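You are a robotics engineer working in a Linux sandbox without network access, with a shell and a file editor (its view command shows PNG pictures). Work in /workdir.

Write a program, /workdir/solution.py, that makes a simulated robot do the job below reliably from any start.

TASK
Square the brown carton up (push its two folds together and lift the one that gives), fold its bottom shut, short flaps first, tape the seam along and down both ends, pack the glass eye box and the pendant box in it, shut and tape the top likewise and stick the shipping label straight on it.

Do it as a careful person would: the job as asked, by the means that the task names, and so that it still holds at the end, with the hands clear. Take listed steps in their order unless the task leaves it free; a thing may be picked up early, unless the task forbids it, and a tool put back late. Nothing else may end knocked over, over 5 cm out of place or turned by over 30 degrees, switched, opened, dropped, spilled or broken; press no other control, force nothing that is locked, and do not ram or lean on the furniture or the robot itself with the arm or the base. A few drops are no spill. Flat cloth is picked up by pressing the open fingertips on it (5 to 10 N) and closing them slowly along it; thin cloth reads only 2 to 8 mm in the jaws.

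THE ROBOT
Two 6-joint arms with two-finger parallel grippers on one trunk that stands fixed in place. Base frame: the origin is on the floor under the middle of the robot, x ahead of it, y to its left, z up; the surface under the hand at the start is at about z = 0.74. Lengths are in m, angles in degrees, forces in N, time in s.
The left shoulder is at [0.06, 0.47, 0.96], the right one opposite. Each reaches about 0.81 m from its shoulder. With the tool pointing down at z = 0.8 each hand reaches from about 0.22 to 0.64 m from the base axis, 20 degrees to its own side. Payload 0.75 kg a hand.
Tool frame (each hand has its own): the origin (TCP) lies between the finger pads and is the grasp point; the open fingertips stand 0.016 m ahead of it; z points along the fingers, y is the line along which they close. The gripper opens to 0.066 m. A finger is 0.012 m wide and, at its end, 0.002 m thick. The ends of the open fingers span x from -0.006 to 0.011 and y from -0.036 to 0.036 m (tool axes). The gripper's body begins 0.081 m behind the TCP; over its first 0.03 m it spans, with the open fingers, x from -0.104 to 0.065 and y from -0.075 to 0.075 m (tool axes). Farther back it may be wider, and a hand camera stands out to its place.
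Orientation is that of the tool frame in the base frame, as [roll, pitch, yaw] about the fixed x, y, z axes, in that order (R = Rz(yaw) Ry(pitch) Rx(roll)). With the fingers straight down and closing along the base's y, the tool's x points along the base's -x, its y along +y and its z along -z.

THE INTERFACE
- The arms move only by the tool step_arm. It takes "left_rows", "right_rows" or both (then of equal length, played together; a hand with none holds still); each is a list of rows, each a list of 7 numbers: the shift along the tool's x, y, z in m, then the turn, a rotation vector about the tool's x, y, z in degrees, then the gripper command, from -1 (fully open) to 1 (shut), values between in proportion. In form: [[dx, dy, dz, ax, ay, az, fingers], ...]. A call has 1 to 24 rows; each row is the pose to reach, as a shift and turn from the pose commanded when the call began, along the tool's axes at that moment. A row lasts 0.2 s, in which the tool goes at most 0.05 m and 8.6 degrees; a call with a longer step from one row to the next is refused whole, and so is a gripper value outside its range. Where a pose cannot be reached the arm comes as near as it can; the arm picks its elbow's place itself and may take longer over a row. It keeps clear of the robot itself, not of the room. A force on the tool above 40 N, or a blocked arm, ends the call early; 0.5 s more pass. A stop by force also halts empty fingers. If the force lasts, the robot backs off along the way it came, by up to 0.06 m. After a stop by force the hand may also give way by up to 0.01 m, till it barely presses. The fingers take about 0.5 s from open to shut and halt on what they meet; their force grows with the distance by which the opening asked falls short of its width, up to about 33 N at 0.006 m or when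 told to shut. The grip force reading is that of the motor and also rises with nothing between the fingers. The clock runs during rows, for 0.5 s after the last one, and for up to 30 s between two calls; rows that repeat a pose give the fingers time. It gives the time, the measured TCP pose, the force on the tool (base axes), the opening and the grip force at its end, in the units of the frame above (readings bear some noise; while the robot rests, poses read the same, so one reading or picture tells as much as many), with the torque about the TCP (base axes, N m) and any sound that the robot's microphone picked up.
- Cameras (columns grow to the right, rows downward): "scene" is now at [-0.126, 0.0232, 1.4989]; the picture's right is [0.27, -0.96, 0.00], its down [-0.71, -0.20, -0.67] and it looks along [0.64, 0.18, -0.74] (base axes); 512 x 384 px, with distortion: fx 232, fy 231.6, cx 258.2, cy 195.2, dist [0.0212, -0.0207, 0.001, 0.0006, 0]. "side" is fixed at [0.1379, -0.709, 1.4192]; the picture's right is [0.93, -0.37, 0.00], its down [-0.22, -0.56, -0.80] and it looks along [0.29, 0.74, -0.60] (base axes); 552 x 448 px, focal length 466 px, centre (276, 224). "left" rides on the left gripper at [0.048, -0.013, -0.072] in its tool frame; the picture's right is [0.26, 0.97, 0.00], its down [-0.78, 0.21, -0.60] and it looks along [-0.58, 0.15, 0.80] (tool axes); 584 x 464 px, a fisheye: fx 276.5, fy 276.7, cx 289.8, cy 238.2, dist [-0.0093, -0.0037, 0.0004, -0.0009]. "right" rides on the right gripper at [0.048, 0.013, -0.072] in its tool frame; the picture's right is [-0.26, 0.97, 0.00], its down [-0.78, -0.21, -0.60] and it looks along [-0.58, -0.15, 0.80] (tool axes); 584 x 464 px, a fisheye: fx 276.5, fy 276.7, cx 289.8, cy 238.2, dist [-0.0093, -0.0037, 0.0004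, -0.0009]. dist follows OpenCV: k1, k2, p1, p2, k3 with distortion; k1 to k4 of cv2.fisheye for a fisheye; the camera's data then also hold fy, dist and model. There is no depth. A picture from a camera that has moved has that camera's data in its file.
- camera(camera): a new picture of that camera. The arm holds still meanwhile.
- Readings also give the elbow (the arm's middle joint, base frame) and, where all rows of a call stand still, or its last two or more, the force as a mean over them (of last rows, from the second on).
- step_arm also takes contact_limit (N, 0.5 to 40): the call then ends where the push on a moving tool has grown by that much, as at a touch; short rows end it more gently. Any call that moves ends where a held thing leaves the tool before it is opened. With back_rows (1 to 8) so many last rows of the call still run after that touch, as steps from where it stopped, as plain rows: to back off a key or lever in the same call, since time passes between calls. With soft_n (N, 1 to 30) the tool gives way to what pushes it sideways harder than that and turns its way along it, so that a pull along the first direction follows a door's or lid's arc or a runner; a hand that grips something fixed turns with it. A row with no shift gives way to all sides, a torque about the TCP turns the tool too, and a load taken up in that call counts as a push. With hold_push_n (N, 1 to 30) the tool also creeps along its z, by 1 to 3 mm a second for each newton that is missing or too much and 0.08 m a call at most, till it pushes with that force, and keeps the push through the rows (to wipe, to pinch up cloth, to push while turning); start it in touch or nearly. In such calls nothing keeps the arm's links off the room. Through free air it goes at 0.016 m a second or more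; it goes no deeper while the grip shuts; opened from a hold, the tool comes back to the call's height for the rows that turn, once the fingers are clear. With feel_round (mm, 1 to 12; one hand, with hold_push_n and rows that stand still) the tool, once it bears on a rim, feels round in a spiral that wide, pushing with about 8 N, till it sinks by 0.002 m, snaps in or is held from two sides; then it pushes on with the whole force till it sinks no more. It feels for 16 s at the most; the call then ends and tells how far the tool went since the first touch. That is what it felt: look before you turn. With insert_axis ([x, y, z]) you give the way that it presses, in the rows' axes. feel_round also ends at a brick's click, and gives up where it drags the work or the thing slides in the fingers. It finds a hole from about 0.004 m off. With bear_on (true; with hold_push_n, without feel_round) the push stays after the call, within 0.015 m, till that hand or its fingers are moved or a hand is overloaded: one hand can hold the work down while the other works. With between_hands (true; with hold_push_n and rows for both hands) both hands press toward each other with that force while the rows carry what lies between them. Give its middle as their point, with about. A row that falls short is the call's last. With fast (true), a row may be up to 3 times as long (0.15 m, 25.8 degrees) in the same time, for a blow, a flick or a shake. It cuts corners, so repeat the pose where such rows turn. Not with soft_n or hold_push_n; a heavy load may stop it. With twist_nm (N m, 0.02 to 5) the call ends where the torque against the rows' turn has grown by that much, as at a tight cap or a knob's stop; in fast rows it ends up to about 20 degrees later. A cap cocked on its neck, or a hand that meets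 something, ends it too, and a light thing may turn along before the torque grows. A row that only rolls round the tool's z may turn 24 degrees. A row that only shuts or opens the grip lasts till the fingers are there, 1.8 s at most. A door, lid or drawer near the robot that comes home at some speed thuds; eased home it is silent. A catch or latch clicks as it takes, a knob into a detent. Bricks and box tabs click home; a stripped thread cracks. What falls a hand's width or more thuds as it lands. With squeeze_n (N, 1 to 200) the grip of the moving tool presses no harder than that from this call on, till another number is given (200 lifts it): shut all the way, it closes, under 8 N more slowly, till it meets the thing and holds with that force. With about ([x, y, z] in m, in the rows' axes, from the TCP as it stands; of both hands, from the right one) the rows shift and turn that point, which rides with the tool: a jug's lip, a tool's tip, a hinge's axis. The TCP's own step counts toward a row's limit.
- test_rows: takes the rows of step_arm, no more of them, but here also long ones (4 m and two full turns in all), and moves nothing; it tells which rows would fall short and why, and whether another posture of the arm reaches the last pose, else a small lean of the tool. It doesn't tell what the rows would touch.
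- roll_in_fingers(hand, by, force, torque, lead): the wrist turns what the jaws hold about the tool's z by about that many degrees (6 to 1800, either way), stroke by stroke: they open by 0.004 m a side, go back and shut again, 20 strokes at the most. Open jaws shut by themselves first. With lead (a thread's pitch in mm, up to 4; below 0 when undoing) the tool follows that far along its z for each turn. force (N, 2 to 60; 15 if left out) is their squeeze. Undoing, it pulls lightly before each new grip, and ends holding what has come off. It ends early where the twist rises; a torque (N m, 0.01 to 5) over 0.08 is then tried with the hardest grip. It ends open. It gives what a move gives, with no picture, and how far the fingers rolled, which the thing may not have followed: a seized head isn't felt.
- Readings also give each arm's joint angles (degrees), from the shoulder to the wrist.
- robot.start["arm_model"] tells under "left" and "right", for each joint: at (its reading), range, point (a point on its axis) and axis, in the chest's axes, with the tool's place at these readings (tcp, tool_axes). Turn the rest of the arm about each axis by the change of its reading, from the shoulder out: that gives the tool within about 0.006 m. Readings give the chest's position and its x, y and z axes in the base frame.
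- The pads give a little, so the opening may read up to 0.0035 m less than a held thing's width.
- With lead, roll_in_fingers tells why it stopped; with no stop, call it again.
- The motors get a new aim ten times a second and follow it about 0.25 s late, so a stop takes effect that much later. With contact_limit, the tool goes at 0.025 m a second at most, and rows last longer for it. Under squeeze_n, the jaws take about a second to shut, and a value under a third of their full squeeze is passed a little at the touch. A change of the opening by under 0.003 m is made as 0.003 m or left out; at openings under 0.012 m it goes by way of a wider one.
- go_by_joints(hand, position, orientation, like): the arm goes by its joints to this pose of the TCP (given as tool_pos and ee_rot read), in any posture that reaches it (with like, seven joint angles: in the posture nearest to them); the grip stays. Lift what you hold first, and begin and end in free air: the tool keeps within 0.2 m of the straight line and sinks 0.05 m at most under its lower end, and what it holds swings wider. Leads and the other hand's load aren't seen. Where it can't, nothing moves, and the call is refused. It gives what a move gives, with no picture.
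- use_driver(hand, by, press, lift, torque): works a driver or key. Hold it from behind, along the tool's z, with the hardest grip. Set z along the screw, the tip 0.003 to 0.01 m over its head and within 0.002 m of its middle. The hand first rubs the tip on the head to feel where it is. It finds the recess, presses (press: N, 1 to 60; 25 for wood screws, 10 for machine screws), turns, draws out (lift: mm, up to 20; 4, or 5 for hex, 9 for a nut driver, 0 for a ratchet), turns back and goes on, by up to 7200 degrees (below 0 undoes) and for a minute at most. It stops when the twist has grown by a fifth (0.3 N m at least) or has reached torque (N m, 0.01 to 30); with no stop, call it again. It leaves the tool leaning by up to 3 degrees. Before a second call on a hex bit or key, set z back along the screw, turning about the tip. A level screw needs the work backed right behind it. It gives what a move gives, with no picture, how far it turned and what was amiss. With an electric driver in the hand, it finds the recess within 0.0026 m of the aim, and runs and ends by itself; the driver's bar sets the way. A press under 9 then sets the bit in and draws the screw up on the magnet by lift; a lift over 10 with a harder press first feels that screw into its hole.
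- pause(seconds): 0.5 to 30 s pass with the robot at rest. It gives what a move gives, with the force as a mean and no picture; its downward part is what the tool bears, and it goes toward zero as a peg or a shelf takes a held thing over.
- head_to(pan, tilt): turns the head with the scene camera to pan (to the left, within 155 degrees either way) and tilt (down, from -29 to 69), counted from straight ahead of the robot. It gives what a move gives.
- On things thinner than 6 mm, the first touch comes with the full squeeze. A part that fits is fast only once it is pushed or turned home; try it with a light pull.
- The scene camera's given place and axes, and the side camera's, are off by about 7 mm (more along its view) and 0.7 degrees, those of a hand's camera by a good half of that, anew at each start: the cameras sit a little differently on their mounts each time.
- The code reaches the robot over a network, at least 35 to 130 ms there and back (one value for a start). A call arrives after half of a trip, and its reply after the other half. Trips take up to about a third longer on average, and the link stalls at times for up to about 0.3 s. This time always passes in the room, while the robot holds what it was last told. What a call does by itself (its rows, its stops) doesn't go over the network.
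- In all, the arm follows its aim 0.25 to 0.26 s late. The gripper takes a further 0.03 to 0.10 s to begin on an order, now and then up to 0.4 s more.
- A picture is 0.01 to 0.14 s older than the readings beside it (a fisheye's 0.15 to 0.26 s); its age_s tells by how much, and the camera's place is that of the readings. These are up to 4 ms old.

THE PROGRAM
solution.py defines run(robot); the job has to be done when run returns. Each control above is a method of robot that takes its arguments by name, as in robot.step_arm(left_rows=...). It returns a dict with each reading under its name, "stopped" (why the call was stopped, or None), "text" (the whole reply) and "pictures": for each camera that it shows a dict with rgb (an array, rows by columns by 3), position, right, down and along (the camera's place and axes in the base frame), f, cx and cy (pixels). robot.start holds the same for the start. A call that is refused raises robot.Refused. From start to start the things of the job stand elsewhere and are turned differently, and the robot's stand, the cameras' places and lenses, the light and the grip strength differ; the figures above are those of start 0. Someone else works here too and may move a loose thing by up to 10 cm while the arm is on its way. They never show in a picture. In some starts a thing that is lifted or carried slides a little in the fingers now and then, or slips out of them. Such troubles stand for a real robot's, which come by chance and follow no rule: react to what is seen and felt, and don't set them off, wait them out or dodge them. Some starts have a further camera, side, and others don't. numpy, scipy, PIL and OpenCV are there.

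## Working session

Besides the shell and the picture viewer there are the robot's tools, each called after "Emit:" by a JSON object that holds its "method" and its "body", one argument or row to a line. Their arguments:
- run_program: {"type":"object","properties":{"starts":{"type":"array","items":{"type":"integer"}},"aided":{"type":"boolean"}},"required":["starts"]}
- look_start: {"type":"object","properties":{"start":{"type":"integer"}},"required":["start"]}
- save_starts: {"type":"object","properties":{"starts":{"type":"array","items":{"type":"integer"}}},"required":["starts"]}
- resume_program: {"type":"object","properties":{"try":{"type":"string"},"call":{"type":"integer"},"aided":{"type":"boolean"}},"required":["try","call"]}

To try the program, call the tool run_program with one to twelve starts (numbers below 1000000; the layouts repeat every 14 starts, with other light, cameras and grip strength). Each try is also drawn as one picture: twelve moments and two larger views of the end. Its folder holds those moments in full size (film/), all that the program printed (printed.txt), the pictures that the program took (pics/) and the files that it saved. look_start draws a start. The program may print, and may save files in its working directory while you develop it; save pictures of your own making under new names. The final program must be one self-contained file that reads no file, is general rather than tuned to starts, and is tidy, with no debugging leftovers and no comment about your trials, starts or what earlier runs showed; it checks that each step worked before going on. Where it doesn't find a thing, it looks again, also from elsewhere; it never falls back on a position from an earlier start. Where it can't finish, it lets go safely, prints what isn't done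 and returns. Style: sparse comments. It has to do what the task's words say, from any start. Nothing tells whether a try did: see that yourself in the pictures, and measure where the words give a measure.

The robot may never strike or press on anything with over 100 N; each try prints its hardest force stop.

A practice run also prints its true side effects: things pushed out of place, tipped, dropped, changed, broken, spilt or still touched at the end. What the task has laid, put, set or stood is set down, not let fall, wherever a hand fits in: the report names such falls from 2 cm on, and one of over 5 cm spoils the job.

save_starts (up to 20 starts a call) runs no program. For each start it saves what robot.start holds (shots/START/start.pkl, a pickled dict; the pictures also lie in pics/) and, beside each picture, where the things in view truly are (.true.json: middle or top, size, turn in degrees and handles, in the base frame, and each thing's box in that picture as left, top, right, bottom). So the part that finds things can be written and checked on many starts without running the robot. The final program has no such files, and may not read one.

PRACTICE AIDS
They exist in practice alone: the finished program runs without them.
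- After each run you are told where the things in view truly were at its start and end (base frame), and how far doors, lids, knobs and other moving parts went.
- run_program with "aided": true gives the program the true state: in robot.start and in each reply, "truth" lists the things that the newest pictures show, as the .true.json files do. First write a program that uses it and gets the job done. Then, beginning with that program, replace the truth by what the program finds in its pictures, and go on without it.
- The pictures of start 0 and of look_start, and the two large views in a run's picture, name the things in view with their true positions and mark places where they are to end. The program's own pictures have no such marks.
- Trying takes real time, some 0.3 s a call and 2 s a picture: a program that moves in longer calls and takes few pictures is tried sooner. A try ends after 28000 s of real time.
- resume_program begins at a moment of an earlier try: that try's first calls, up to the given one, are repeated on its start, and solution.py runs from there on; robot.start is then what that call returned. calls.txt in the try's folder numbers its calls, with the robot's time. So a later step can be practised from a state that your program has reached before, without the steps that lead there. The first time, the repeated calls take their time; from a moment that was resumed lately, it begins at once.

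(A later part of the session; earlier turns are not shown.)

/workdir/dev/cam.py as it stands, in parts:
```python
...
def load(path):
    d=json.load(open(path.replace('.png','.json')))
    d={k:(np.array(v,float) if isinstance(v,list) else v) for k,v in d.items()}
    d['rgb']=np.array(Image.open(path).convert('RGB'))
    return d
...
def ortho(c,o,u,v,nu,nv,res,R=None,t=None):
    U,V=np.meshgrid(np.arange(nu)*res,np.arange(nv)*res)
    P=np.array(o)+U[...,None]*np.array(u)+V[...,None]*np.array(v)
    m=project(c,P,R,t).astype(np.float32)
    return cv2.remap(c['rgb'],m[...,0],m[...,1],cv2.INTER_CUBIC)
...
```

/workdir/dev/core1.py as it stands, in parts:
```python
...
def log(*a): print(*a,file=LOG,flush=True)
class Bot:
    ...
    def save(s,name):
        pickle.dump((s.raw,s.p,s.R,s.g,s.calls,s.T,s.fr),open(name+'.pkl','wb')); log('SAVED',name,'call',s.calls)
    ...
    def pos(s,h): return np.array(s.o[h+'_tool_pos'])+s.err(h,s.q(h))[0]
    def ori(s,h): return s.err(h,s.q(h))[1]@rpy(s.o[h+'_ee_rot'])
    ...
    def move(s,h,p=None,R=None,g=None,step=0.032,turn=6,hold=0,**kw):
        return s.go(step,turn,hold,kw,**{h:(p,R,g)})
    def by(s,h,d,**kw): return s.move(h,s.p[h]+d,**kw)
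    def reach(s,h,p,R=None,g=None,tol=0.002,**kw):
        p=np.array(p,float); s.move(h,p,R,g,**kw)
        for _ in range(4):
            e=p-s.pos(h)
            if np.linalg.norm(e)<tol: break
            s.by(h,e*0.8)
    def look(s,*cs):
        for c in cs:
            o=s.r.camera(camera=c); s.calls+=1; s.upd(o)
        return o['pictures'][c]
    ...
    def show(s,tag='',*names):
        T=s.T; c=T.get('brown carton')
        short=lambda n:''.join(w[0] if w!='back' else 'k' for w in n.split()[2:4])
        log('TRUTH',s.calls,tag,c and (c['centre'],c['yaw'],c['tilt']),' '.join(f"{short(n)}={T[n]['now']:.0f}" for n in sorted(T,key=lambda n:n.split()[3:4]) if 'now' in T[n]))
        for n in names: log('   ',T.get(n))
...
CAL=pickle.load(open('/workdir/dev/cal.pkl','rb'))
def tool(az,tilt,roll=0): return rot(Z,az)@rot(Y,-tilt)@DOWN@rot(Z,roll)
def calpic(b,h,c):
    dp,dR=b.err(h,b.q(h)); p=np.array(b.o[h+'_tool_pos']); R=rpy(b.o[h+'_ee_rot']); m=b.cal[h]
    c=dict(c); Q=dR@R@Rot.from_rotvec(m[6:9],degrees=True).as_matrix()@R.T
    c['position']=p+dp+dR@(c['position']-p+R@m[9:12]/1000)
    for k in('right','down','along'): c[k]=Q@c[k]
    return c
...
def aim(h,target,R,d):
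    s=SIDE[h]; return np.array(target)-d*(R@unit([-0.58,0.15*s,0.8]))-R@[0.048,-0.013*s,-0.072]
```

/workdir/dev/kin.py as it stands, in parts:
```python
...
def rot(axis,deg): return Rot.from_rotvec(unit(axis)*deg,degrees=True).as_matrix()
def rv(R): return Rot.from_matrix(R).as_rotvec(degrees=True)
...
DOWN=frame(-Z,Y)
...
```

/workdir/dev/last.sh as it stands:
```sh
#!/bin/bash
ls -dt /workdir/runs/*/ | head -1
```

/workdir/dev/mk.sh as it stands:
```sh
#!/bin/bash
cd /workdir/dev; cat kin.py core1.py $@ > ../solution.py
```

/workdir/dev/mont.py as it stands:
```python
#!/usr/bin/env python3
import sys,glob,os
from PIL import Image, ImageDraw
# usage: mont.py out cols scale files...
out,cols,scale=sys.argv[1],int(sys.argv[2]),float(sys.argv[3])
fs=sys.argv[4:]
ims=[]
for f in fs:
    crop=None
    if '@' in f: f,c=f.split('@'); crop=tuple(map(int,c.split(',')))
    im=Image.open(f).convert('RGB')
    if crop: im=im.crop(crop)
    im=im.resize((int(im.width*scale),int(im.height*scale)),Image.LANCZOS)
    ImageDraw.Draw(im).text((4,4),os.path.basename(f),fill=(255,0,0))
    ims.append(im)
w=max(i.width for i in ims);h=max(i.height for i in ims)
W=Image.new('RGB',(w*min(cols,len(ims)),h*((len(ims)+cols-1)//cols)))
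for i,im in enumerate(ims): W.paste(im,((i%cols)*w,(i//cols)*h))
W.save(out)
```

View /workdir/tmp/m.png

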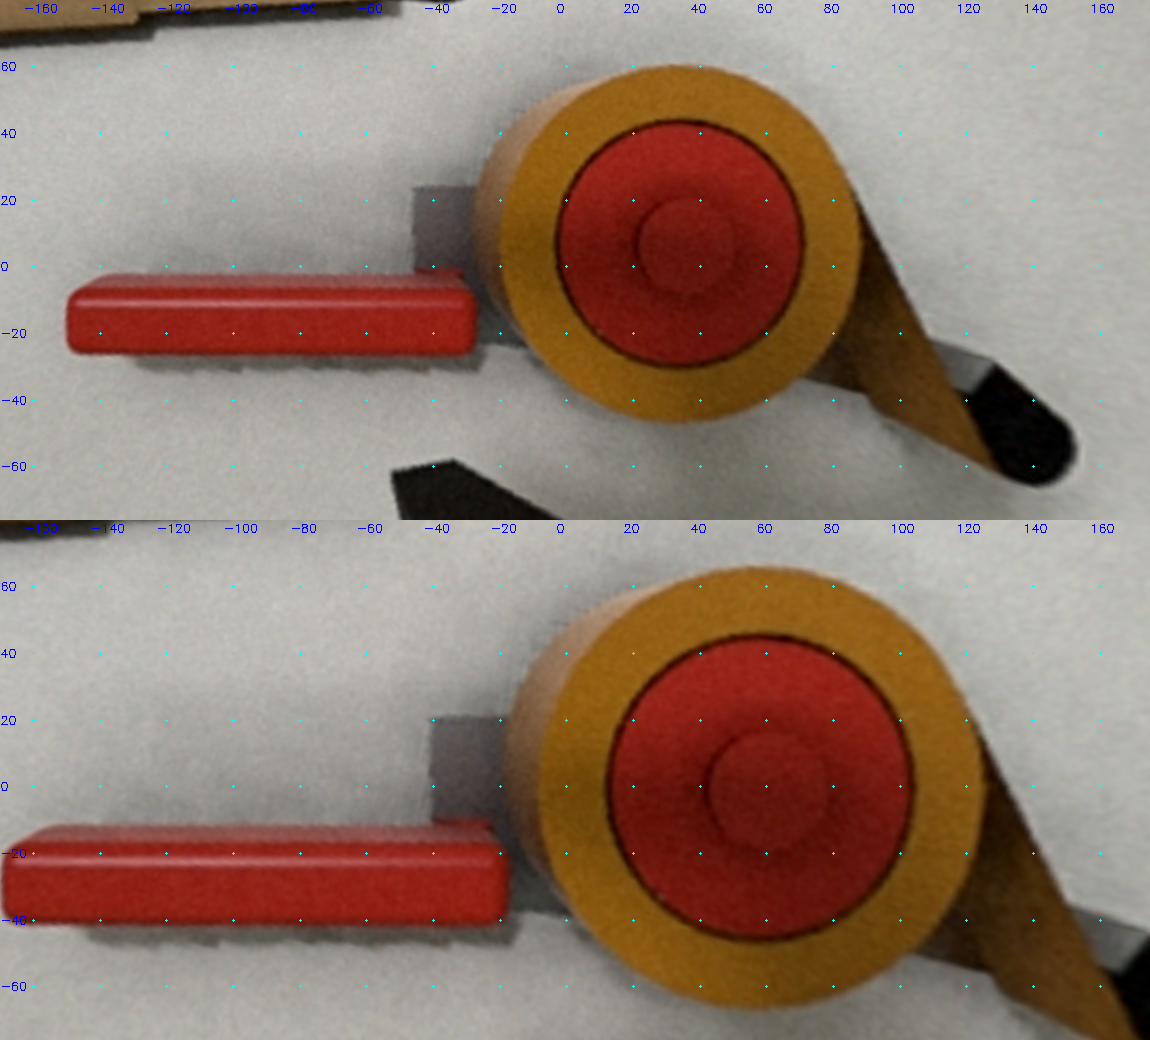

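View /workdir/tmp/m2.png

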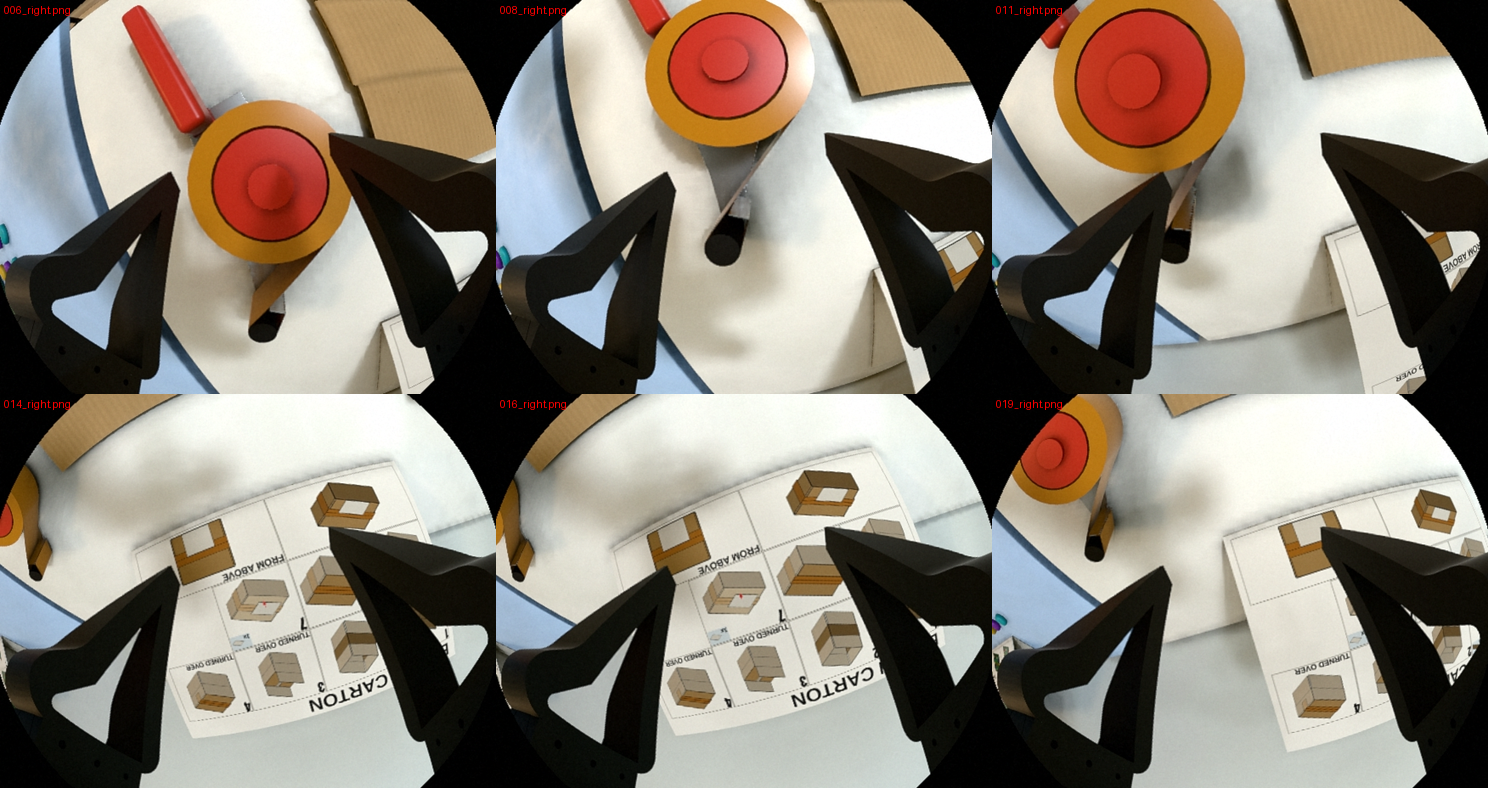

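```bash
cd /workdir
cat > dev/e6.py <<'E'
def run(robot):
    b=Bot(robot,CAL[1]); data=[]
    b.move('right',[0.42,-0.42,1.0],tool(0,20)); b.look('right')
    g=[t for n,t in b.T.items() if 'tape' in n][0]; c=np.array(g['centre']); Q=rot(Z,g['yaw'])
    R=tool(g['yaw'],0); p=c+Q@[-0.06,-0.014,0]
    b.move('right',[*p[:2],0.85],R,-0.6); b.reach('right',[*p[:2],0.80]); b.reach('right',[*p[:2],0.762],step=0.01)
    b.move('right',g=1,hold=4); b.look('right'); b.show('grip','red tape gun')
    b.by('right',[0,0,0.03],step=0.005); b.look('right'); b.show('lift','red tape gun')
    b.by('right',[0,0,0.2],step=0.02); b.look('right'); b.show('lift','red tape gun')
    b.save('lifted')
    def gunR(az,beta): return rot(Z,az)@rot(Y,beta)@rot(X,90)@DOWN
    b.move('right',[0.30,-0.1,1.1],gunR(0,20),step=0.02,turn=4); b.look('right','scene'); b.show('up','red tape gun')
    b.save('upright')
    r=b.pos('right')+b.ori('right')@[-0.2025,-0.0375,-0.007]; log(r)
    for R,d in [(tool(-90,90),0.14),(tool(-90,60),0.14),(tool(-60,50),0.14),(tool(-60,110),0.14),(tool(-120,100),0.14)]:
        try:
            b.move('left',aim('left',r+[0,0.03,0],R,d+0.05),R); b.move('left',aim('left',r+[0,0.03,0],R,d),R,hold=1)
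            data.append(calpic(b,'left',b.look('left')))
        except RuntimeError as e: log(e)
    pickle.dump((b.pos('right'),b.ori('right'),data),open('gun.pkl','wb'))
E
dev/mk.sh e6.py
```

```text
(no output)
```

Emit:
{"method": "run_program", "body": {
  "starts": [1],
  "aided": true
}}

```text
start 1: the program ran to its end; ended at 38 s after 30 calls; force stops 0; side effects: parcel gun is still touched; picture: runs/016_start1/film.png
truly, at the start (base frame, m): brown carton middle [0.39, -0.009, 0.742], turned -88.0 degrees; glass eye box middle [0.313, 0.257, 0.765], turned 107.0 degrees; brown carton inside top [0.352, -0.01, 0.836], turned -88.0 degrees; pendant box middle [0.423, 0.271, 0.76], turned -88.0 degrees; shipping label middle [0.579, 0.175, 0.815], turned -74.0 degrees; brown carton left bottom flap middle [0.303, 0.001, 0.749], turned to 0.0 degrees (shut 90.0, open 0.0); brown carton front bottom flap middle [0.299, -0.012, 0.742], turned to 0.0 degrees (shut 90.0, open 0.0); brown carton left wall middle [0.389, 0.004, 0.749], turned to 2.0 degrees (shut 90.0, open 0.0); brown carton back bottom flap middle [0.306, -0.197, 0.752], turned to 0.0 degrees (shut 90.0, open 0.0); brown carton back wall middle [0.396, -0.193, 0.752], turned to 178.0 degrees (shut 90.0, open 0.0); brown carton left top flap middle [0.475, 0.007, 0.749], turned to 0.0 degrees (shut 90.0, open 0.0); brown carton front top flap middle [0.48, -0.005, 0.742], turned to 0.0 degrees (shut 90.0, open 0.0); brown carton back top flap middle [0.486, -0.19, 0.752], turned to 0.0 degrees (shut 90.0, open 0.0); label feeder middle [0.604, 0.182, 0.777], turned -74.0 degrees
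truly, at the end (base frame, m): brown carton middle [0.39, -0.009, 0.742], turned -88.0 degrees; glass eye box middle [0.313, 0.257, 0.765], turned 107.0 degrees; brown carton inside top [0.352, -0.01, 0.836], turned -88.0 degrees; pendant box middle [0.423, 0.271, 0.76], turned -88.0 degrees; shipping label middle [0.579, 0.175, 0.815], turned -74.0 degrees; red tape gun middle [0.37, -0.11, 1.086], turned 1.0 degrees; brown carton left top flap middle [0.475, 0.007, 0.749], turned to 0.0 degrees (shut 90.0, open 0.0); brown carton back top flap middle [0.486, -0.19, 0.752], turned to 0.0 degrees (shut 90.0, open 0.0); brown carton front top flap middle [0.48, -0.005, 0.742], turned to 0.0 degrees (shut 90.0, open 0.0); brown carton left wall middle [0.389, 0.004, 0.749], turned to 2.0 degrees (shut 90.0, open 0.0); brown carton back wall middle [0.396, -0.193, 0.752], turned to 178.0 degrees (shut 90.0, open 0.0); brown carton left bottom flap middle [0.303, 0.001, 0.749], turned to 0.0 degrees (shut 90.0, open 0.0); brown carton back bottom flap middle [0.306, -0.197, 0.752], turned to 0.0 degrees (shut 90.0, open 0.0); brown carton front bottom flap middle [0.299, -0.012, 0.742], turned to 0.0 degrees (shut 90.0, open 0.0); leaflet middle [0.795, -0.019, 0.873], turned -88.0 degrees; label feeder middle [0.604, 0.182, 0.777], turned -74.0 degrees
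truly, parts that move: brown carton left bottom flap turns from 90 (shut) to 0 (open) degrees: 0 at the start, 0 to 0 on the way, 0 at the end; brown carton front bottom flap turns from 90 (shut) to 0 (open) degrees: 0 at the start, 0 to 0 on the way, 0 at the end; brown carton left wall turns from 90 (shut) to 0 (open) degrees: 2 at the start, 2 to 2 on the way, 2 at the end; brown carton back bottom flap turns from 90 (shut) to 0 (open) degrees: 0 at the start, 0 to 0 on the way, 0 at the end; brown carton back wall turns from 90 (shut) to 0 (open) degrees: 178 at the start, 178 to 178 on the way, 178 at the end; brown carton left top flap turns from 90 (shut) to 0 (open) degrees: 0 at the start, 0 to 0 on the way, 0 at the end; brown carton front top flap turns from 90 (shut) to 0 (open) degrees: 0 at the start, 0 to 0 on the way, 0 at the end; brown carton back top flap turns from 90 (shut) to 0 (open) degrees: 0 at the start, 0 to 0 on the way, 0 at the end
```

```bash
cd /workdir; d=$(dev/last.sh); grep -v TRUTH $d/log.txt | cut -c1-200; python3 dev/mont.py tmp/m.png 3 0.85 $(ls $d/pics/0*.png | tail -n +6 | head -9)
```

```text
1 3 r [ 0.42 -0.42  1.  ] e [-2 -1 -3] [1 1 0] F [1 0 1] w 66.1
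3 5 r [ 0.52  -0.397  0.85 ] e [-3  4 -2] [1 0 0] F [-4 -1  0] w 52.8
4 6 r [ 0.52  -0.397  0.8  ] e [-2  4 -1] [1 1 0] F [1 1 2] w 52.8
5 7 r [ 0.522 -0.4    0.801] e [-2  4 -2] [1 1 0] F [-4  0  0] w 52.8
6 8 r [ 0.522 -0.401  0.802] e [-2  5 -3] [1 1 0] F [-2  0  0] w 52.8
7 9 r [ 0.52  -0.397  0.762] e [-2  4 -2] [1 1 0] F [2 0 2] w 52.8
8 10 r [ 0.521 -0.4    0.763] e [-2  6 -2] [1 1 0] F [-2 -1  1] w 52.8
9 11 r [ 0.522 -0.403  0.764] e [-2  5 -2] [1 1 0] F [-1 -1  1] w 52.8
10 13 r [ 0.522 -0.403  0.764] e [-2  5 -2] [1 1 0] F [-2  0  0] w 21.7
    {'name': 'red tape gun', 'centre': [0.581, -0.382, 0.769], 'size': [0.307, 0.125, 0.058], 'yaw': -2.0, 'tilt': 0, 'foot_top_z': [0.74, 0.798], 'handles': [[0.487, -0.395, 0.769]]}
12 15 r [ 0.522 -0.403  0.794] e [ -5   3 -11] [1 1 0] F [ 3  0 -7] w 21.7
    {'name': 'red tape gun', 'centre': [0.579, -0.382, 0.783], 'size': [0.307, 0.125, 0.058], 'yaw': -2.0, 'tilt': 6, 'foot_top_z': [0.737, 0.83], 'handles': [[0.486, -0.397, 0.794]]}
14 18 r [ 0.522 -0.403  0.994] e [ -2   1 -13] [1 2 0] F [ 1  0 -7] w 21.7
    {'name': 'red tape gun', 'centre': [0.577, -0.383, 0.948], 'size': [0.307, 0.125, 0.058], 'yaw': -1.0, 'tilt': 39, 'foot_top_z': [0.828, 1.067], 'handles': [[0.504, -0.399, 1.006]]}
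SAVED lifted call 15
16 23 r [ 0.3 -0.1  1.1] e [-1 -1 -7] [-1  2  0] F [ 2  2 -4] w 21.7
    {'name': 'red tape gun', 'centre': [0.359, -0.068, 1.084], 'size': [0.307, 0.125, 0.058], 'yaw': 39.0, 'tilt': 102, 'foot_top_z': [0.969, 1.198], 'handles': [[0.283, -0.124, 1.099]]}
SAVED upright call 18
[ 0.4722 -0.1091  0.9811]
19 28 l [0.457 0.001 0.919] e [ 0 -1  5] [0 0 0] F [-3  2  1] w 66.1
20 29 l [ 0.464 -0.039  0.948] e [ 0 -1  4] [0 0 0] F [-4  2  2] w 66.1
22 31 l [0.457 0.021 0.967] e [-1 -1 -2] [0 1 0] F [ 0  1 -2] w 66.1
23 32 l [ 0.464 -0.028  0.972] e [3 3 1] [ 0 -1  0] F [-5  7 -3] w 66.1
25 34 l [0.408 0.001 0.985] e [-1  0 -1] [0 1 0] F [ 4 -5 -1] w 66.1
26 35 l [ 0.439 -0.038  0.981] e [-3  0  3] [0 0 0] F [-5  6 -1] w 66.1
28 37 l [ 0.432 -0.04   0.895] e [ 6  1 69] [41 23  0] F [ 2 -2 -1] w 66.1 left hand out of reach, approached as far as the arm can: row 3 (row 3: the arm can't take that pose from this posture; short
29 38 l [ 0.452 -0.06   0.936] e [ 15 -27  40] [40 21 -1] F [-7  6 -2] w 66.1
limit left [ 0.4854 -0.0212  0.9114] [ 32.2233  74.1425  38.2208 -74.1186 -82.7834  64.4861]
```

View /workdir/tmp/m.png

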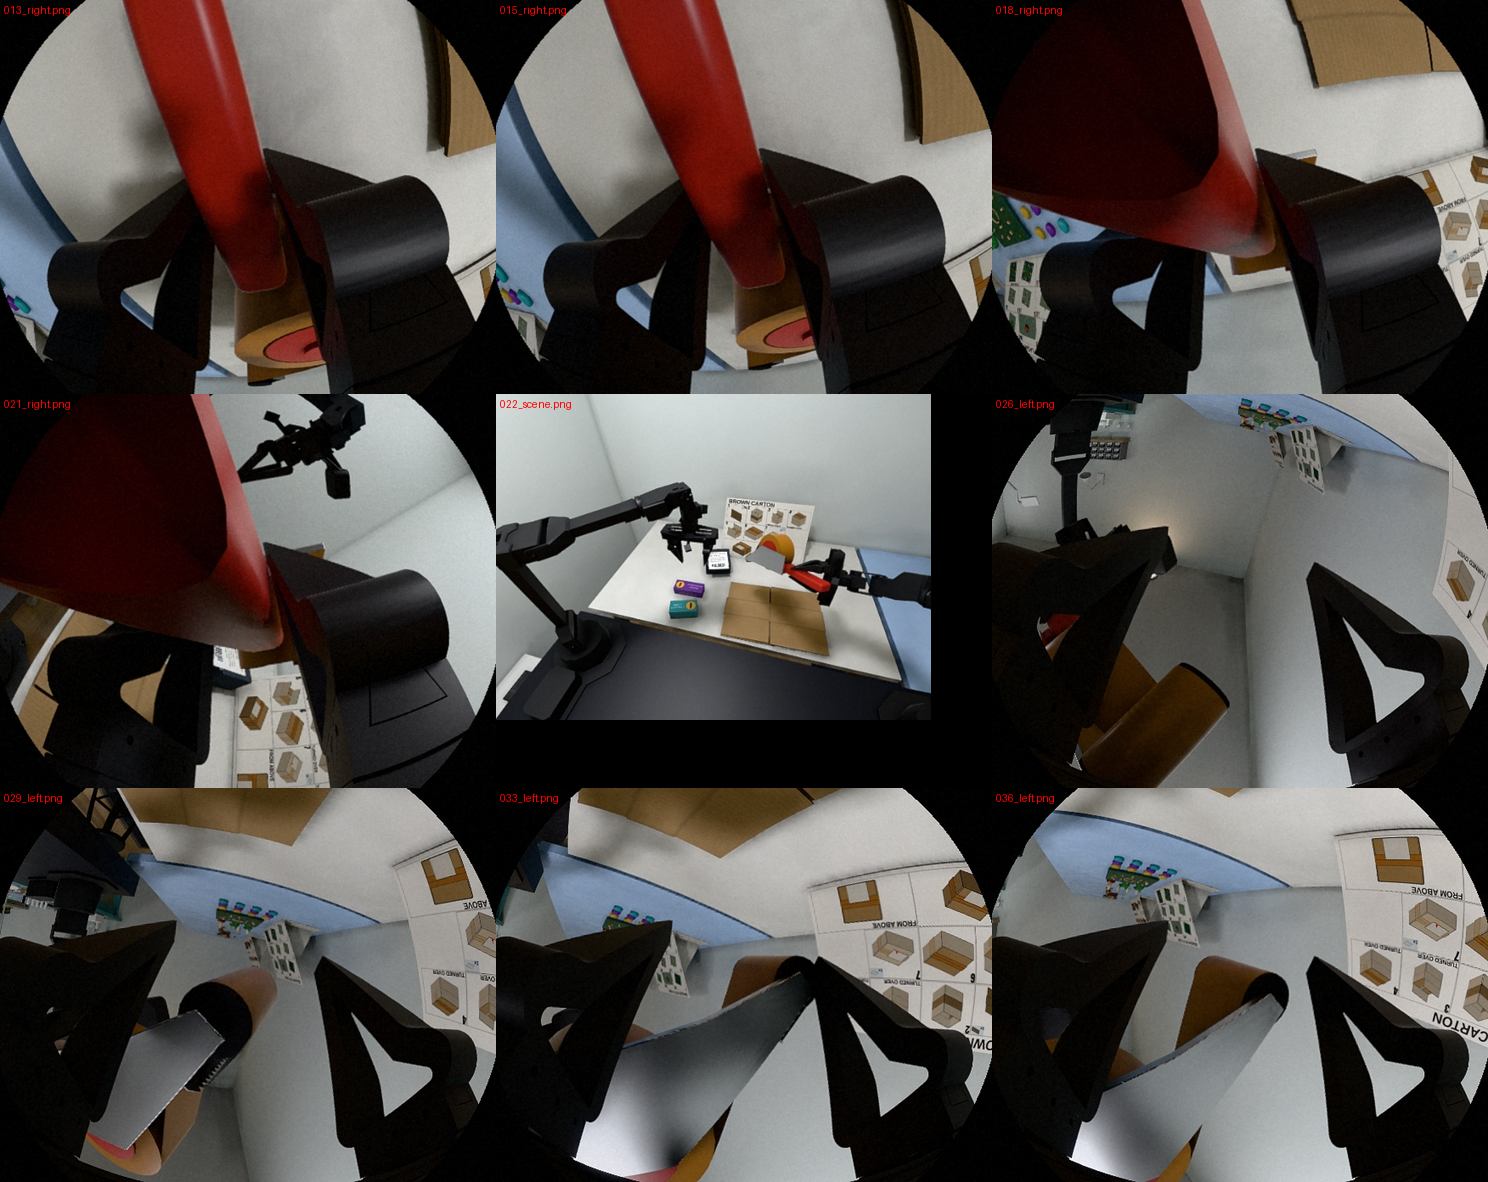

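```bash
cd /workdir
cat >> dev/core1.py <<'E'
ROLLER=np.array([0.1425,-0.0515,0.002])
def gunR(az,beta): return rot(Z,az)@rot(Y,beta)@rot(X,90)
def truegun(b,guess):
    t=b.T['red tape gun']; c=np.array(t['centre']); h=np.array(t['handles'][0])
    from scipy.optimize import least_squares
    def f(w):
        R=Rot.from_rotvec(w).as_matrix()@guess
        return [*(R@[-0.094,-0.0165,0]+c-h)*1000,*(R[:2,0]@[-np.sin(np.radians(t['yaw'])),np.cos(np.radians(t['yaw']))]*100,),np.degrees(np.arccos(R[2,2]))-t['tilt'],*w*3]
    return c,Rot.from_rotvec(least_squares(f,np.zeros(3)).x).as_matrix()@guess
def inhand(b,guess):
    c,R=truegun(b,b.ori('right')@guess); b.G=(b.ori('right').T@(c+R@ROLLER-b.pos('right')),b.ori('right').T@R); log('inhand',b.G[0],rv(DOWN@b.G[1]))
def byroller(b,p,az,beta):
    R=gunR(az,beta)@b.G[1].T; return np.array(p)-R@b.G[0],R,1
def roller(b): return b.pos('right')+b.ori('right')@b.G[0]
def rollpath(b,pts,step=0.01,turn=3):
    out=[]
    for a,c in zip(pts,pts[1:]):
        n=int(max(np.linalg.norm(np.subtract(c[0],a[0]))/step,abs(c[1]-a[1])/turn,abs(c[2]-a[2])/turn))+1
        out+=[byroller(b,*[np.array(u)+(np.array(v)-np.array(u))*i/n for u,v in zip(a,c)]) for i in range(1,n+1)]
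    return out
E
cat > dev/e6.py <<'E'
def run(robot):
    b=Bot(robot,CAL[1],'/workdir/runs/016_start1/upright.pkl'); data=[]
    inhand(b,DOWN.T@rot(Y,39))
    r=np.array([0.42,0.02,1.0])
    RL=tool(-80,60)
    b.move('left',aim('left',r,RL,0.2),RL)
    for az,beta in [(10,30),(40,30),(70,30),(90,30),(90,0),(90,60)]:
        try:
            b.move('right',*byroller(b,r,az,beta),step=0.02,turn=4,hold=1)
            c=calpic(b,'left',b.look('left')); data.append((c,roller(b),b.ori('right')@b.G[1]))
        except RuntimeError as e: log(e)
    pickle.dump(data,open('gun.pkl','wb'))
    b.move('left',aim('left',[0.42,0.0,0.76],RL,0.25),RL)
    b.move('right',*byroller(b,[0.39,0.05,0.80],70,40),step=0.02,turn=4)
    b.look('left','scene'); inhand(b,b.G[1]); b.save('above')
E
dev/mk.sh e6.py
```

```text
(no output)
```

Emit:
{"method": "resume_program", "body": {
  "try": "016_start1",
  "call": 18,
  "aided": true
}}

```text
start 1: the program ran to its end; ended at 43 s after 13 calls; force stops 1, the hardest at 53 N; side effects: parcel gun is still touched; parcel eyes is still touched; picture: runs/017_start1/film.png
truly, at the start (base frame, m): brown carton middle [0.39, -0.009, 0.742], turned -88.0 degrees; glass eye box middle [0.313, 0.257, 0.765], turned 107.0 degrees; brown carton inside top [0.352, -0.01, 0.836], turned -88.0 degrees; pendant box middle [0.423, 0.271, 0.76], turned -88.0 degrees; shipping label middle [0.579, 0.175, 0.815], turned -74.0 degrees; brown carton left bottom flap middle [0.303, 0.001, 0.749], turned to 0.0 degrees (shut 90.0, open 0.0); brown carton front bottom flap middle [0.299, -0.012, 0.742], turned to 0.0 degrees (shut 90.0, open 0.0); brown carton left wall middle [0.389, 0.004, 0.749], turned to 2.0 degrees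 (shut 90.0, open 0.0); brown carton back bottom flap middle [0.306, -0.197, 0.752], turned to 0.0 degrees (shut 90.0, open 0.0); brown carton back wall middle [0.396, -0.193, 0.752], turned to 178.0 degrees (shut 90.0, open 0.0); brown carton left top flap middle [0.475, 0.007, 0.749], turned to 0.0 degrees (shut 90.0, open 0.0); brown carton front top flap middle [0.48, -0.005, 0.742], turned to 0.0 degrees (shut 90.0, open 0.0); brown carton back top flap middle [0.486, -0.19, 0.752], turned to 0.0 degrees (shut 90.0, open 0.0); label feeder middle [0.604, 0.182, 0.777], turned -74.0 degrees
truly, at the end (base frame, m): brown carton middle [0.39, -0.009, 0.742], turned -88.0 degrees; glass eye box middle [0.33, 0.245, 0.765], turned 108.0 degrees; brown carton inside top [0.352, -0.01, 0.836], turned -88.0 degrees; pendant box middle [0.423, 0.271, 0.76], turned -88.0 degrees; shipping label middle [0.579, 0.175, 0.815], turned -74.0 degrees; red tape gun middle [0.361, -0.029, 0.908], turned 72.0 degrees; brown carton left wall middle [0.389, 0.004, 0.749], turned to 2.0 degrees (shut 90.0, open 0.0); brown carton left top flap middle [0.475, 0.007, 0.749], turned to 0.0 degrees (shut 90.0, open 0.0); brown carton left bottom flap middle [0.303, 0.001, 0.749], turned to 0.0 degrees (shut 90.0, open 0.0); brown carton front top flap middle [0.48, -0.005, 0.742], turned to 0.0 degrees (shut 90.0, open 0.0); brown carton front bottom flap middle [0.299, -0.012, 0.742], turned to 0.0 degrees (shut 90.0, open 0.0); brown carton back bottom flap middle [0.306, -0.197, 0.752], turned to 0.0 degrees (shut 90.0, open 0.0); label feeder middle [0.604, 0.182, 0.777], turned -74.0 degrees; brown carton back wall middle [0.396, -0.193, 0.752], turned to 178.0 degrees (shut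 90.0, open 0.0); brown carton back top flap middle [0.486, -0.19, 0.752], turned to 0.0 degrees (shut 90.0, open 0.0); leaflet middle [0.795, -0.019, 0.873], turned -88.0 degrees
truly, parts that move: brown carton left bottom flap turns from 90 (shut) to 0 (open) degrees: 0 at the start, 0 to 0 on the way, 0 at the end; brown carton front bottom flap turns from 90 (shut) to 0 (open) degrees: 0 at the start, 0 to 0 on the way, 0 at the end; brown carton left wall turns from 90 (shut) to 0 (open) degrees: 2 at the start, 2 to 2 on the way, 2 at the end; brown carton back bottom flap turns from 90 (shut) to 0 (open) degrees: 0 at the start, 0 to 0 on the way, 0 at the end; brown carton back wall turns from 90 (shut) to 0 (open) degrees: 178 at the start, 178 to 178 on the way, 178 at the end; brown carton left top flap turns from 90 (shut) to 0 (open) degrees: 0 at the start, 0 to 0 on the way, 0 at the end; brown carton front top flap turns from 90 (shut) to 0 (open) degrees: 0 at the start, 0 to 0 on the way, 0 at the end; brown carton back top flap turns from 90 (shut) to 0 (open) degrees: 0 at the start, 0 to 0 on the way, 0 at the end
```

```bash
cd /workdir; d=$(dev/last.sh); grep -v TRUTH $d/log.txt | cut -c1-200; cat > tmp/g.py <<E
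import sys; sys.path.insert(0,'dev')
from cam import *
out=[]
for c,r,R in pickle.load(open('$d/gun.pkl','rb')):
    a=r-c['position']; a/=np.linalg.norm(a); u=np.cross(a,[0,0,1]); u/=np.linalg.norm(u); v=np.cross(a,u)
    out.append(ortho(c,r-0.06*u-0.08*v,u,v,400,400,0.0003))
while len(out)%3: out.append(out[0]*0)
im=np.vstack([np.hstack(out[i:i+3]) for i in range(0,len(out),3)])
Image.fromarray((255*(im/255.)**0.6).astype('uint8')).save('tmp/m.png')
E
python3 tmp/g.py
```

```text
inhand [-0.1732 -0.037   0.1166] [-0.3774 36.6762 -0.2581]
19 28 l [0.384 0.126 0.985] e [-2  1  3] [0 0 0] F [-3  2  0] w 66.1
20 30 r [0.258 0.001 1.135] e [ 0 -6 -7] [2 1 1] F [-2 -4 -3] w 21.7 right hand out of reach, approached as far as the arm can: row 8 (row 8: the arm can't take that pose from this posture; short by 0
22 32 r [ 0.289 -0.077  1.135] e [ 2 -7 -8] [0 2 0] F [-3 -2 -5] w 21.7
24 35 r [ 0.355 -0.13   1.135] e [ 5 -7 -7] [-1  1  0] F [-5 -2 -6] w 21.7
limit right [ 0.4102 -0.1429  1.1353] None
26 38 r [ 0.41  -0.189  1.036] e [ 7 -1 -8] [-1  1  1] F [-6 -2 -4] w 21.7
limit right [ 0.4102 -0.1211  1.1172] None
28 40 l [0.391 0.136 0.812] e [0 0 0] [0 0 0] F [ 5 -3  3] w 66.1 stopped in row 8 (left hand): the force on the tool passed its limit at 53 N (the readings are from after the stop); the commanded pos
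29 43 r [ 0.334 -0.075  0.962] e [  1  -5 -19] [-3  3  1] F [ 4  2 -6] w 21.7
inhand [-0.1719 -0.0393  0.1158] [ 0.3149 36.7174 -1.0986]
SAVED above call 31
```

View /workdir/tmp/m.png

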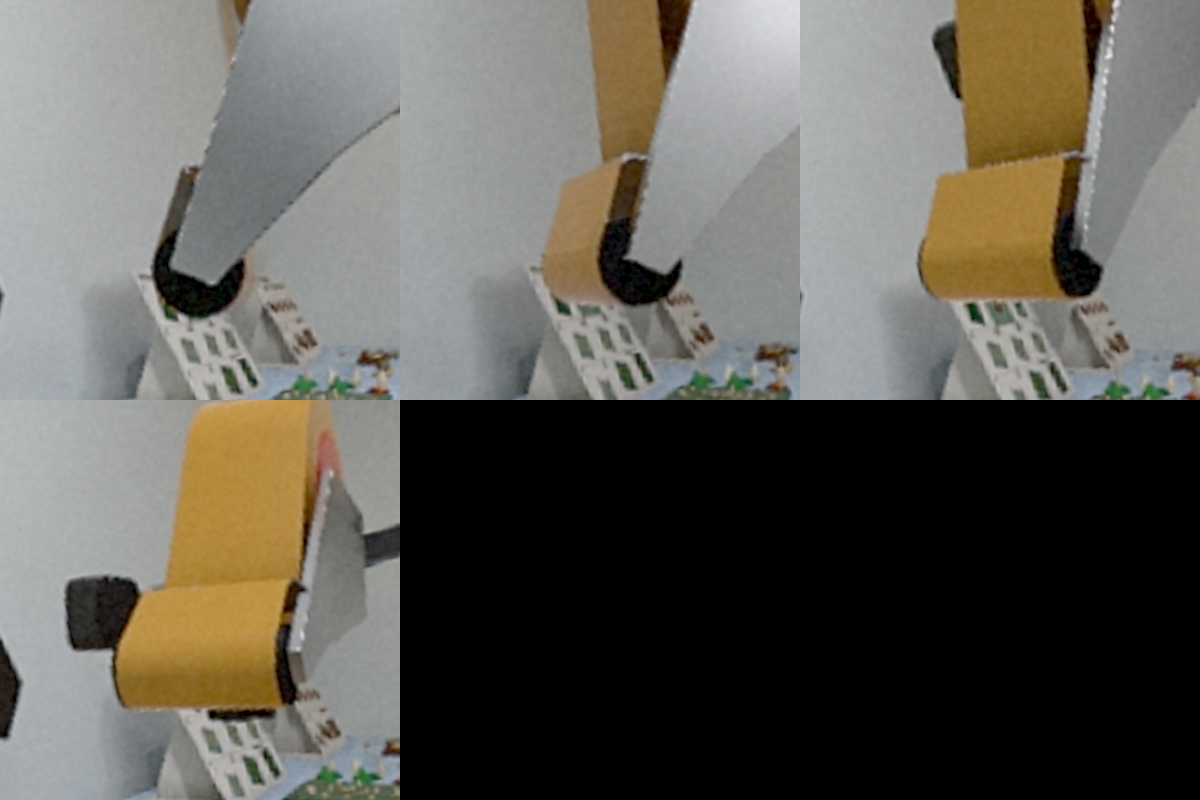

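```bash
cd /workdir
cat > dev/e6.py <<'E'
def run(robot):
    b=Bot(robot,CAL[1],'/workdir/runs/017_start1/above.pkl')
    inhand(b,DOWN.T@rot(Y,37))
    b.by('left',[0,0.02,0.08]); b.move('left',[0.56,0.10,0.90],tool(-130,15)); 
    def snap(tag):
        b.look('left','side'); b.show(tag); log('roller',roller(b),b.T['red tape gun']['centre'],b.T['red tape gun']['tilt'])
    az=70; u=rot(Z,az)@X
    b.by('right',[0,0,-0.04],step=0.003,contact_limit=4); snap('touch')
    b.by('right',[0,0,-0.004],step=0.002,hold=2); snap('press')
    b.save('press')
    b.by('right',-0.05*u,step=0.005); snap('drag')
    b.by('right',-0.05*u,step=0.005); snap('drag')
    b.save('drag')
    b.by('right',[0,0,0.04],step=0.005); snap('lift')
    b.by('right',[0,0,0.04],step=0.005); snap('lift')
E
dev/mk.sh e6.py
```

```text
(no output)
```

Emit:
{"method": "resume_program", "body": {
  "try": "017_start1",
  "call": 31,
  "aided": true
}}

```text
start 1: the program crashed; ended at 45 s after 1 calls; force stops 1, the hardest at 53 N; side effects: parcel gun is still touched; picture: runs/018_start1/film.png
truly, at the start (base frame, m): brown carton middle [0.39, -0.009, 0.742], turned -88.0 degrees; glass eye box middle [0.313, 0.257, 0.765], turned 107.0 degrees; brown carton inside top [0.352, -0.01, 0.836], turned -88.0 degrees; pendant box middle [0.423, 0.271, 0.76], turned -88.0 degrees; shipping label middle [0.579, 0.175, 0.815], turned -74.0 degrees; brown carton left bottom flap middle [0.303, 0.001, 0.749], turned to 0.0 degrees (shut 90.0, open 0.0); brown carton front bottom flap middle [0.299, -0.012, 0.742], turned to 0.0 degrees (shut 90.0, open 0.0); brown carton left wall middle [0.389, 0.004, 0.749], turned to 2.0 degrees (shut 90.0, open 0.0); brown carton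 back bottom flap middle [0.306, -0.197, 0.752], turned to 0.0 degrees (shut 90.0, open 0.0); brown carton back wall middle [0.396, -0.193, 0.752], turned to 178.0 degrees (shut 90.0, open 0.0); brown carton left top flap middle [0.475, 0.007, 0.749], turned to 0.0 degrees (shut 90.0, open 0.0); brown carton front top flap middle [0.48, -0.005, 0.742], turned to 0.0 degrees (shut 90.0, open 0.0); brown carton back top flap middle [0.486, -0.19, 0.752], turned to 0.0 degrees (shut 90.0, open 0.0); label feeder middle [0.604, 0.182, 0.777], turned -74.0 degrees
truly, at the end (base frame, m): brown carton middle [0.39, -0.009, 0.742], turned -88.0 degrees; glass eye box middle [0.33, 0.245, 0.765], turned 108.0 degrees; brown carton inside top [0.352, -0.01, 0.836], turned -88.0 degrees; pendant box middle [0.423, 0.271, 0.76], turned -88.0 degrees; shipping label middle [0.579, 0.175, 0.815], turned -74.0 degrees; red tape gun middle [0.361, -0.029, 0.908], turned 72.0 degrees; brown carton left wall middle [0.389, 0.004, 0.749], turned to 2.0 degrees (shut 90.0, open 0.0); brown carton left bottom flap middle [0.303, 0.001, 0.749], turned to 0.0 degrees (shut 90.0, open 0.0); brown carton front bottom flap middle [0.299, -0.012, 0.742], turned to 0.0 degrees (shut 90.0, open 0.0); brown carton back bottom flap middle [0.306, -0.197, 0.752], turned to 0.0 degrees (shut 90.0, open 0.0); brown carton left top flap middle [0.475, 0.007, 0.749], turned to 0.0 degrees (shut 90.0, open 0.0); brown carton back wall middle [0.396, -0.193, 0.752], turned to 178.0 degrees (shut 90.0, open 0.0); brown carton front top flap middle [0.48, -0.005, 0.742], turned to 0.0 degrees (shut 90.0, open 0.0); label feeder middle [0.604, 0.182, 0.777], turned -74.0 degrees; brown carton back top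 flap middle [0.486, -0.19, 0.752], turned to 0.0 degrees (shut 90.0, open 0.0); leaflet middle [0.795, -0.019, 0.873], turned -88.0 degrees
truly, parts that move: brown carton left bottom flap turns from 90 (shut) to 0 (open) degrees: 0 at the start, 0 to 0 on the way, 0 at the end; brown carton front bottom flap turns from 90 (shut) to 0 (open) degrees: 0 at the start, 0 to 0 on the way, 0 at the end; brown carton left wall turns from 90 (shut) to 0 (open) degrees: 2 at the start, 2 to 2 on the way, 2 at the end; brown carton back bottom flap turns from 90 (shut) to 0 (open) degrees: 0 at the start, 0 to 0 on the way, 0 at the end; brown carton back wall turns from 90 (shut) to 0 (open) degrees: 178 at the start, 178 to 178 on the way, 178 at the end; brown carton left top flap turns from 90 (shut) to 0 (open) degrees: 0 at the start, 0 to 0 on the way, 0 at the end; brown carton front top flap turns from 90 (shut) to 0 (open) degrees: 0 at the start, 0 to 0 on the way, 0 at the end; brown carton back top flap turns from 90 (shut) to 0 (open) degrees: 0 at the start, 0 to 0 on the way, 0 at the end
Traceback (most recent call last):
  File "solution.py", line 163, in run
    b.by('left',[0,0.02,0.08]); b.move('left',[0.56,0.10,0.90],tool(-130,15));
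                                ~~~~~~^^^^^^^^^^^^^^^^^^^^^^^^^^^^^^^^^^^^^^^
  File "solution.py", line 103, in move
    return s.go(step,turn,hold,kw,**{h:(p,R,g)})
           ~~~~^^^^^^^^^^^^^^^^^^^^^^^^^^^^^^^^^
  File "solution.py", line 101, in go
    return s.play({h:s.line(h,*T[h],n)+[T[h]]*hold for h in T},**kw)
           ~~~~~~^^^^^^^^^^^^^^^^^^^^^^^^^^^^^^^^^^^^^^^^^^^^^^^^^^^
  File "solution.py", line 72, in play
    if q2 is None or margin(q2-c[:6])<0: raise RuntimeError(f'limit {h} {p} {q2}')
                                         ^^^^^^^^^^^^^^^^^^^^^^^^^^^^^^^^^^^^^^^^^
RuntimeError: limit left [0.5459 0.1047 0.8994] None
```

```bash
cd /workdir; d=$(dev/last.sh); cat $d/log.txt | sed 's/lb=.*rt=[-0-9]*//' | cut -c1-160;  python3 dev/mont.py tmp/m.png 3 1 $(ls $d/pics/0*_side.png | tail -n 6 | sed 's/$/@120,0,520,340/')
```

```text
inhand [-0.1711 -0.0377  0.1164] [ 0.5012 36.9346 -0.9379]
32 45 l [0.391 0.156 0.892] e [-3  2 -2] [0 0 0] F [ 3 -2 -3] w 66.1ls: cannot access '/workdir/runs/018_start1//pics/0*_side.png': No such file or directory
Traceback (most recent call last):
  File "/workdir/dev/mont.py", line 16, in <module>
    w=max(i.width for i in ims);h=max(i.height for i in ims)
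ValueError: max() iterable argument is empty
```

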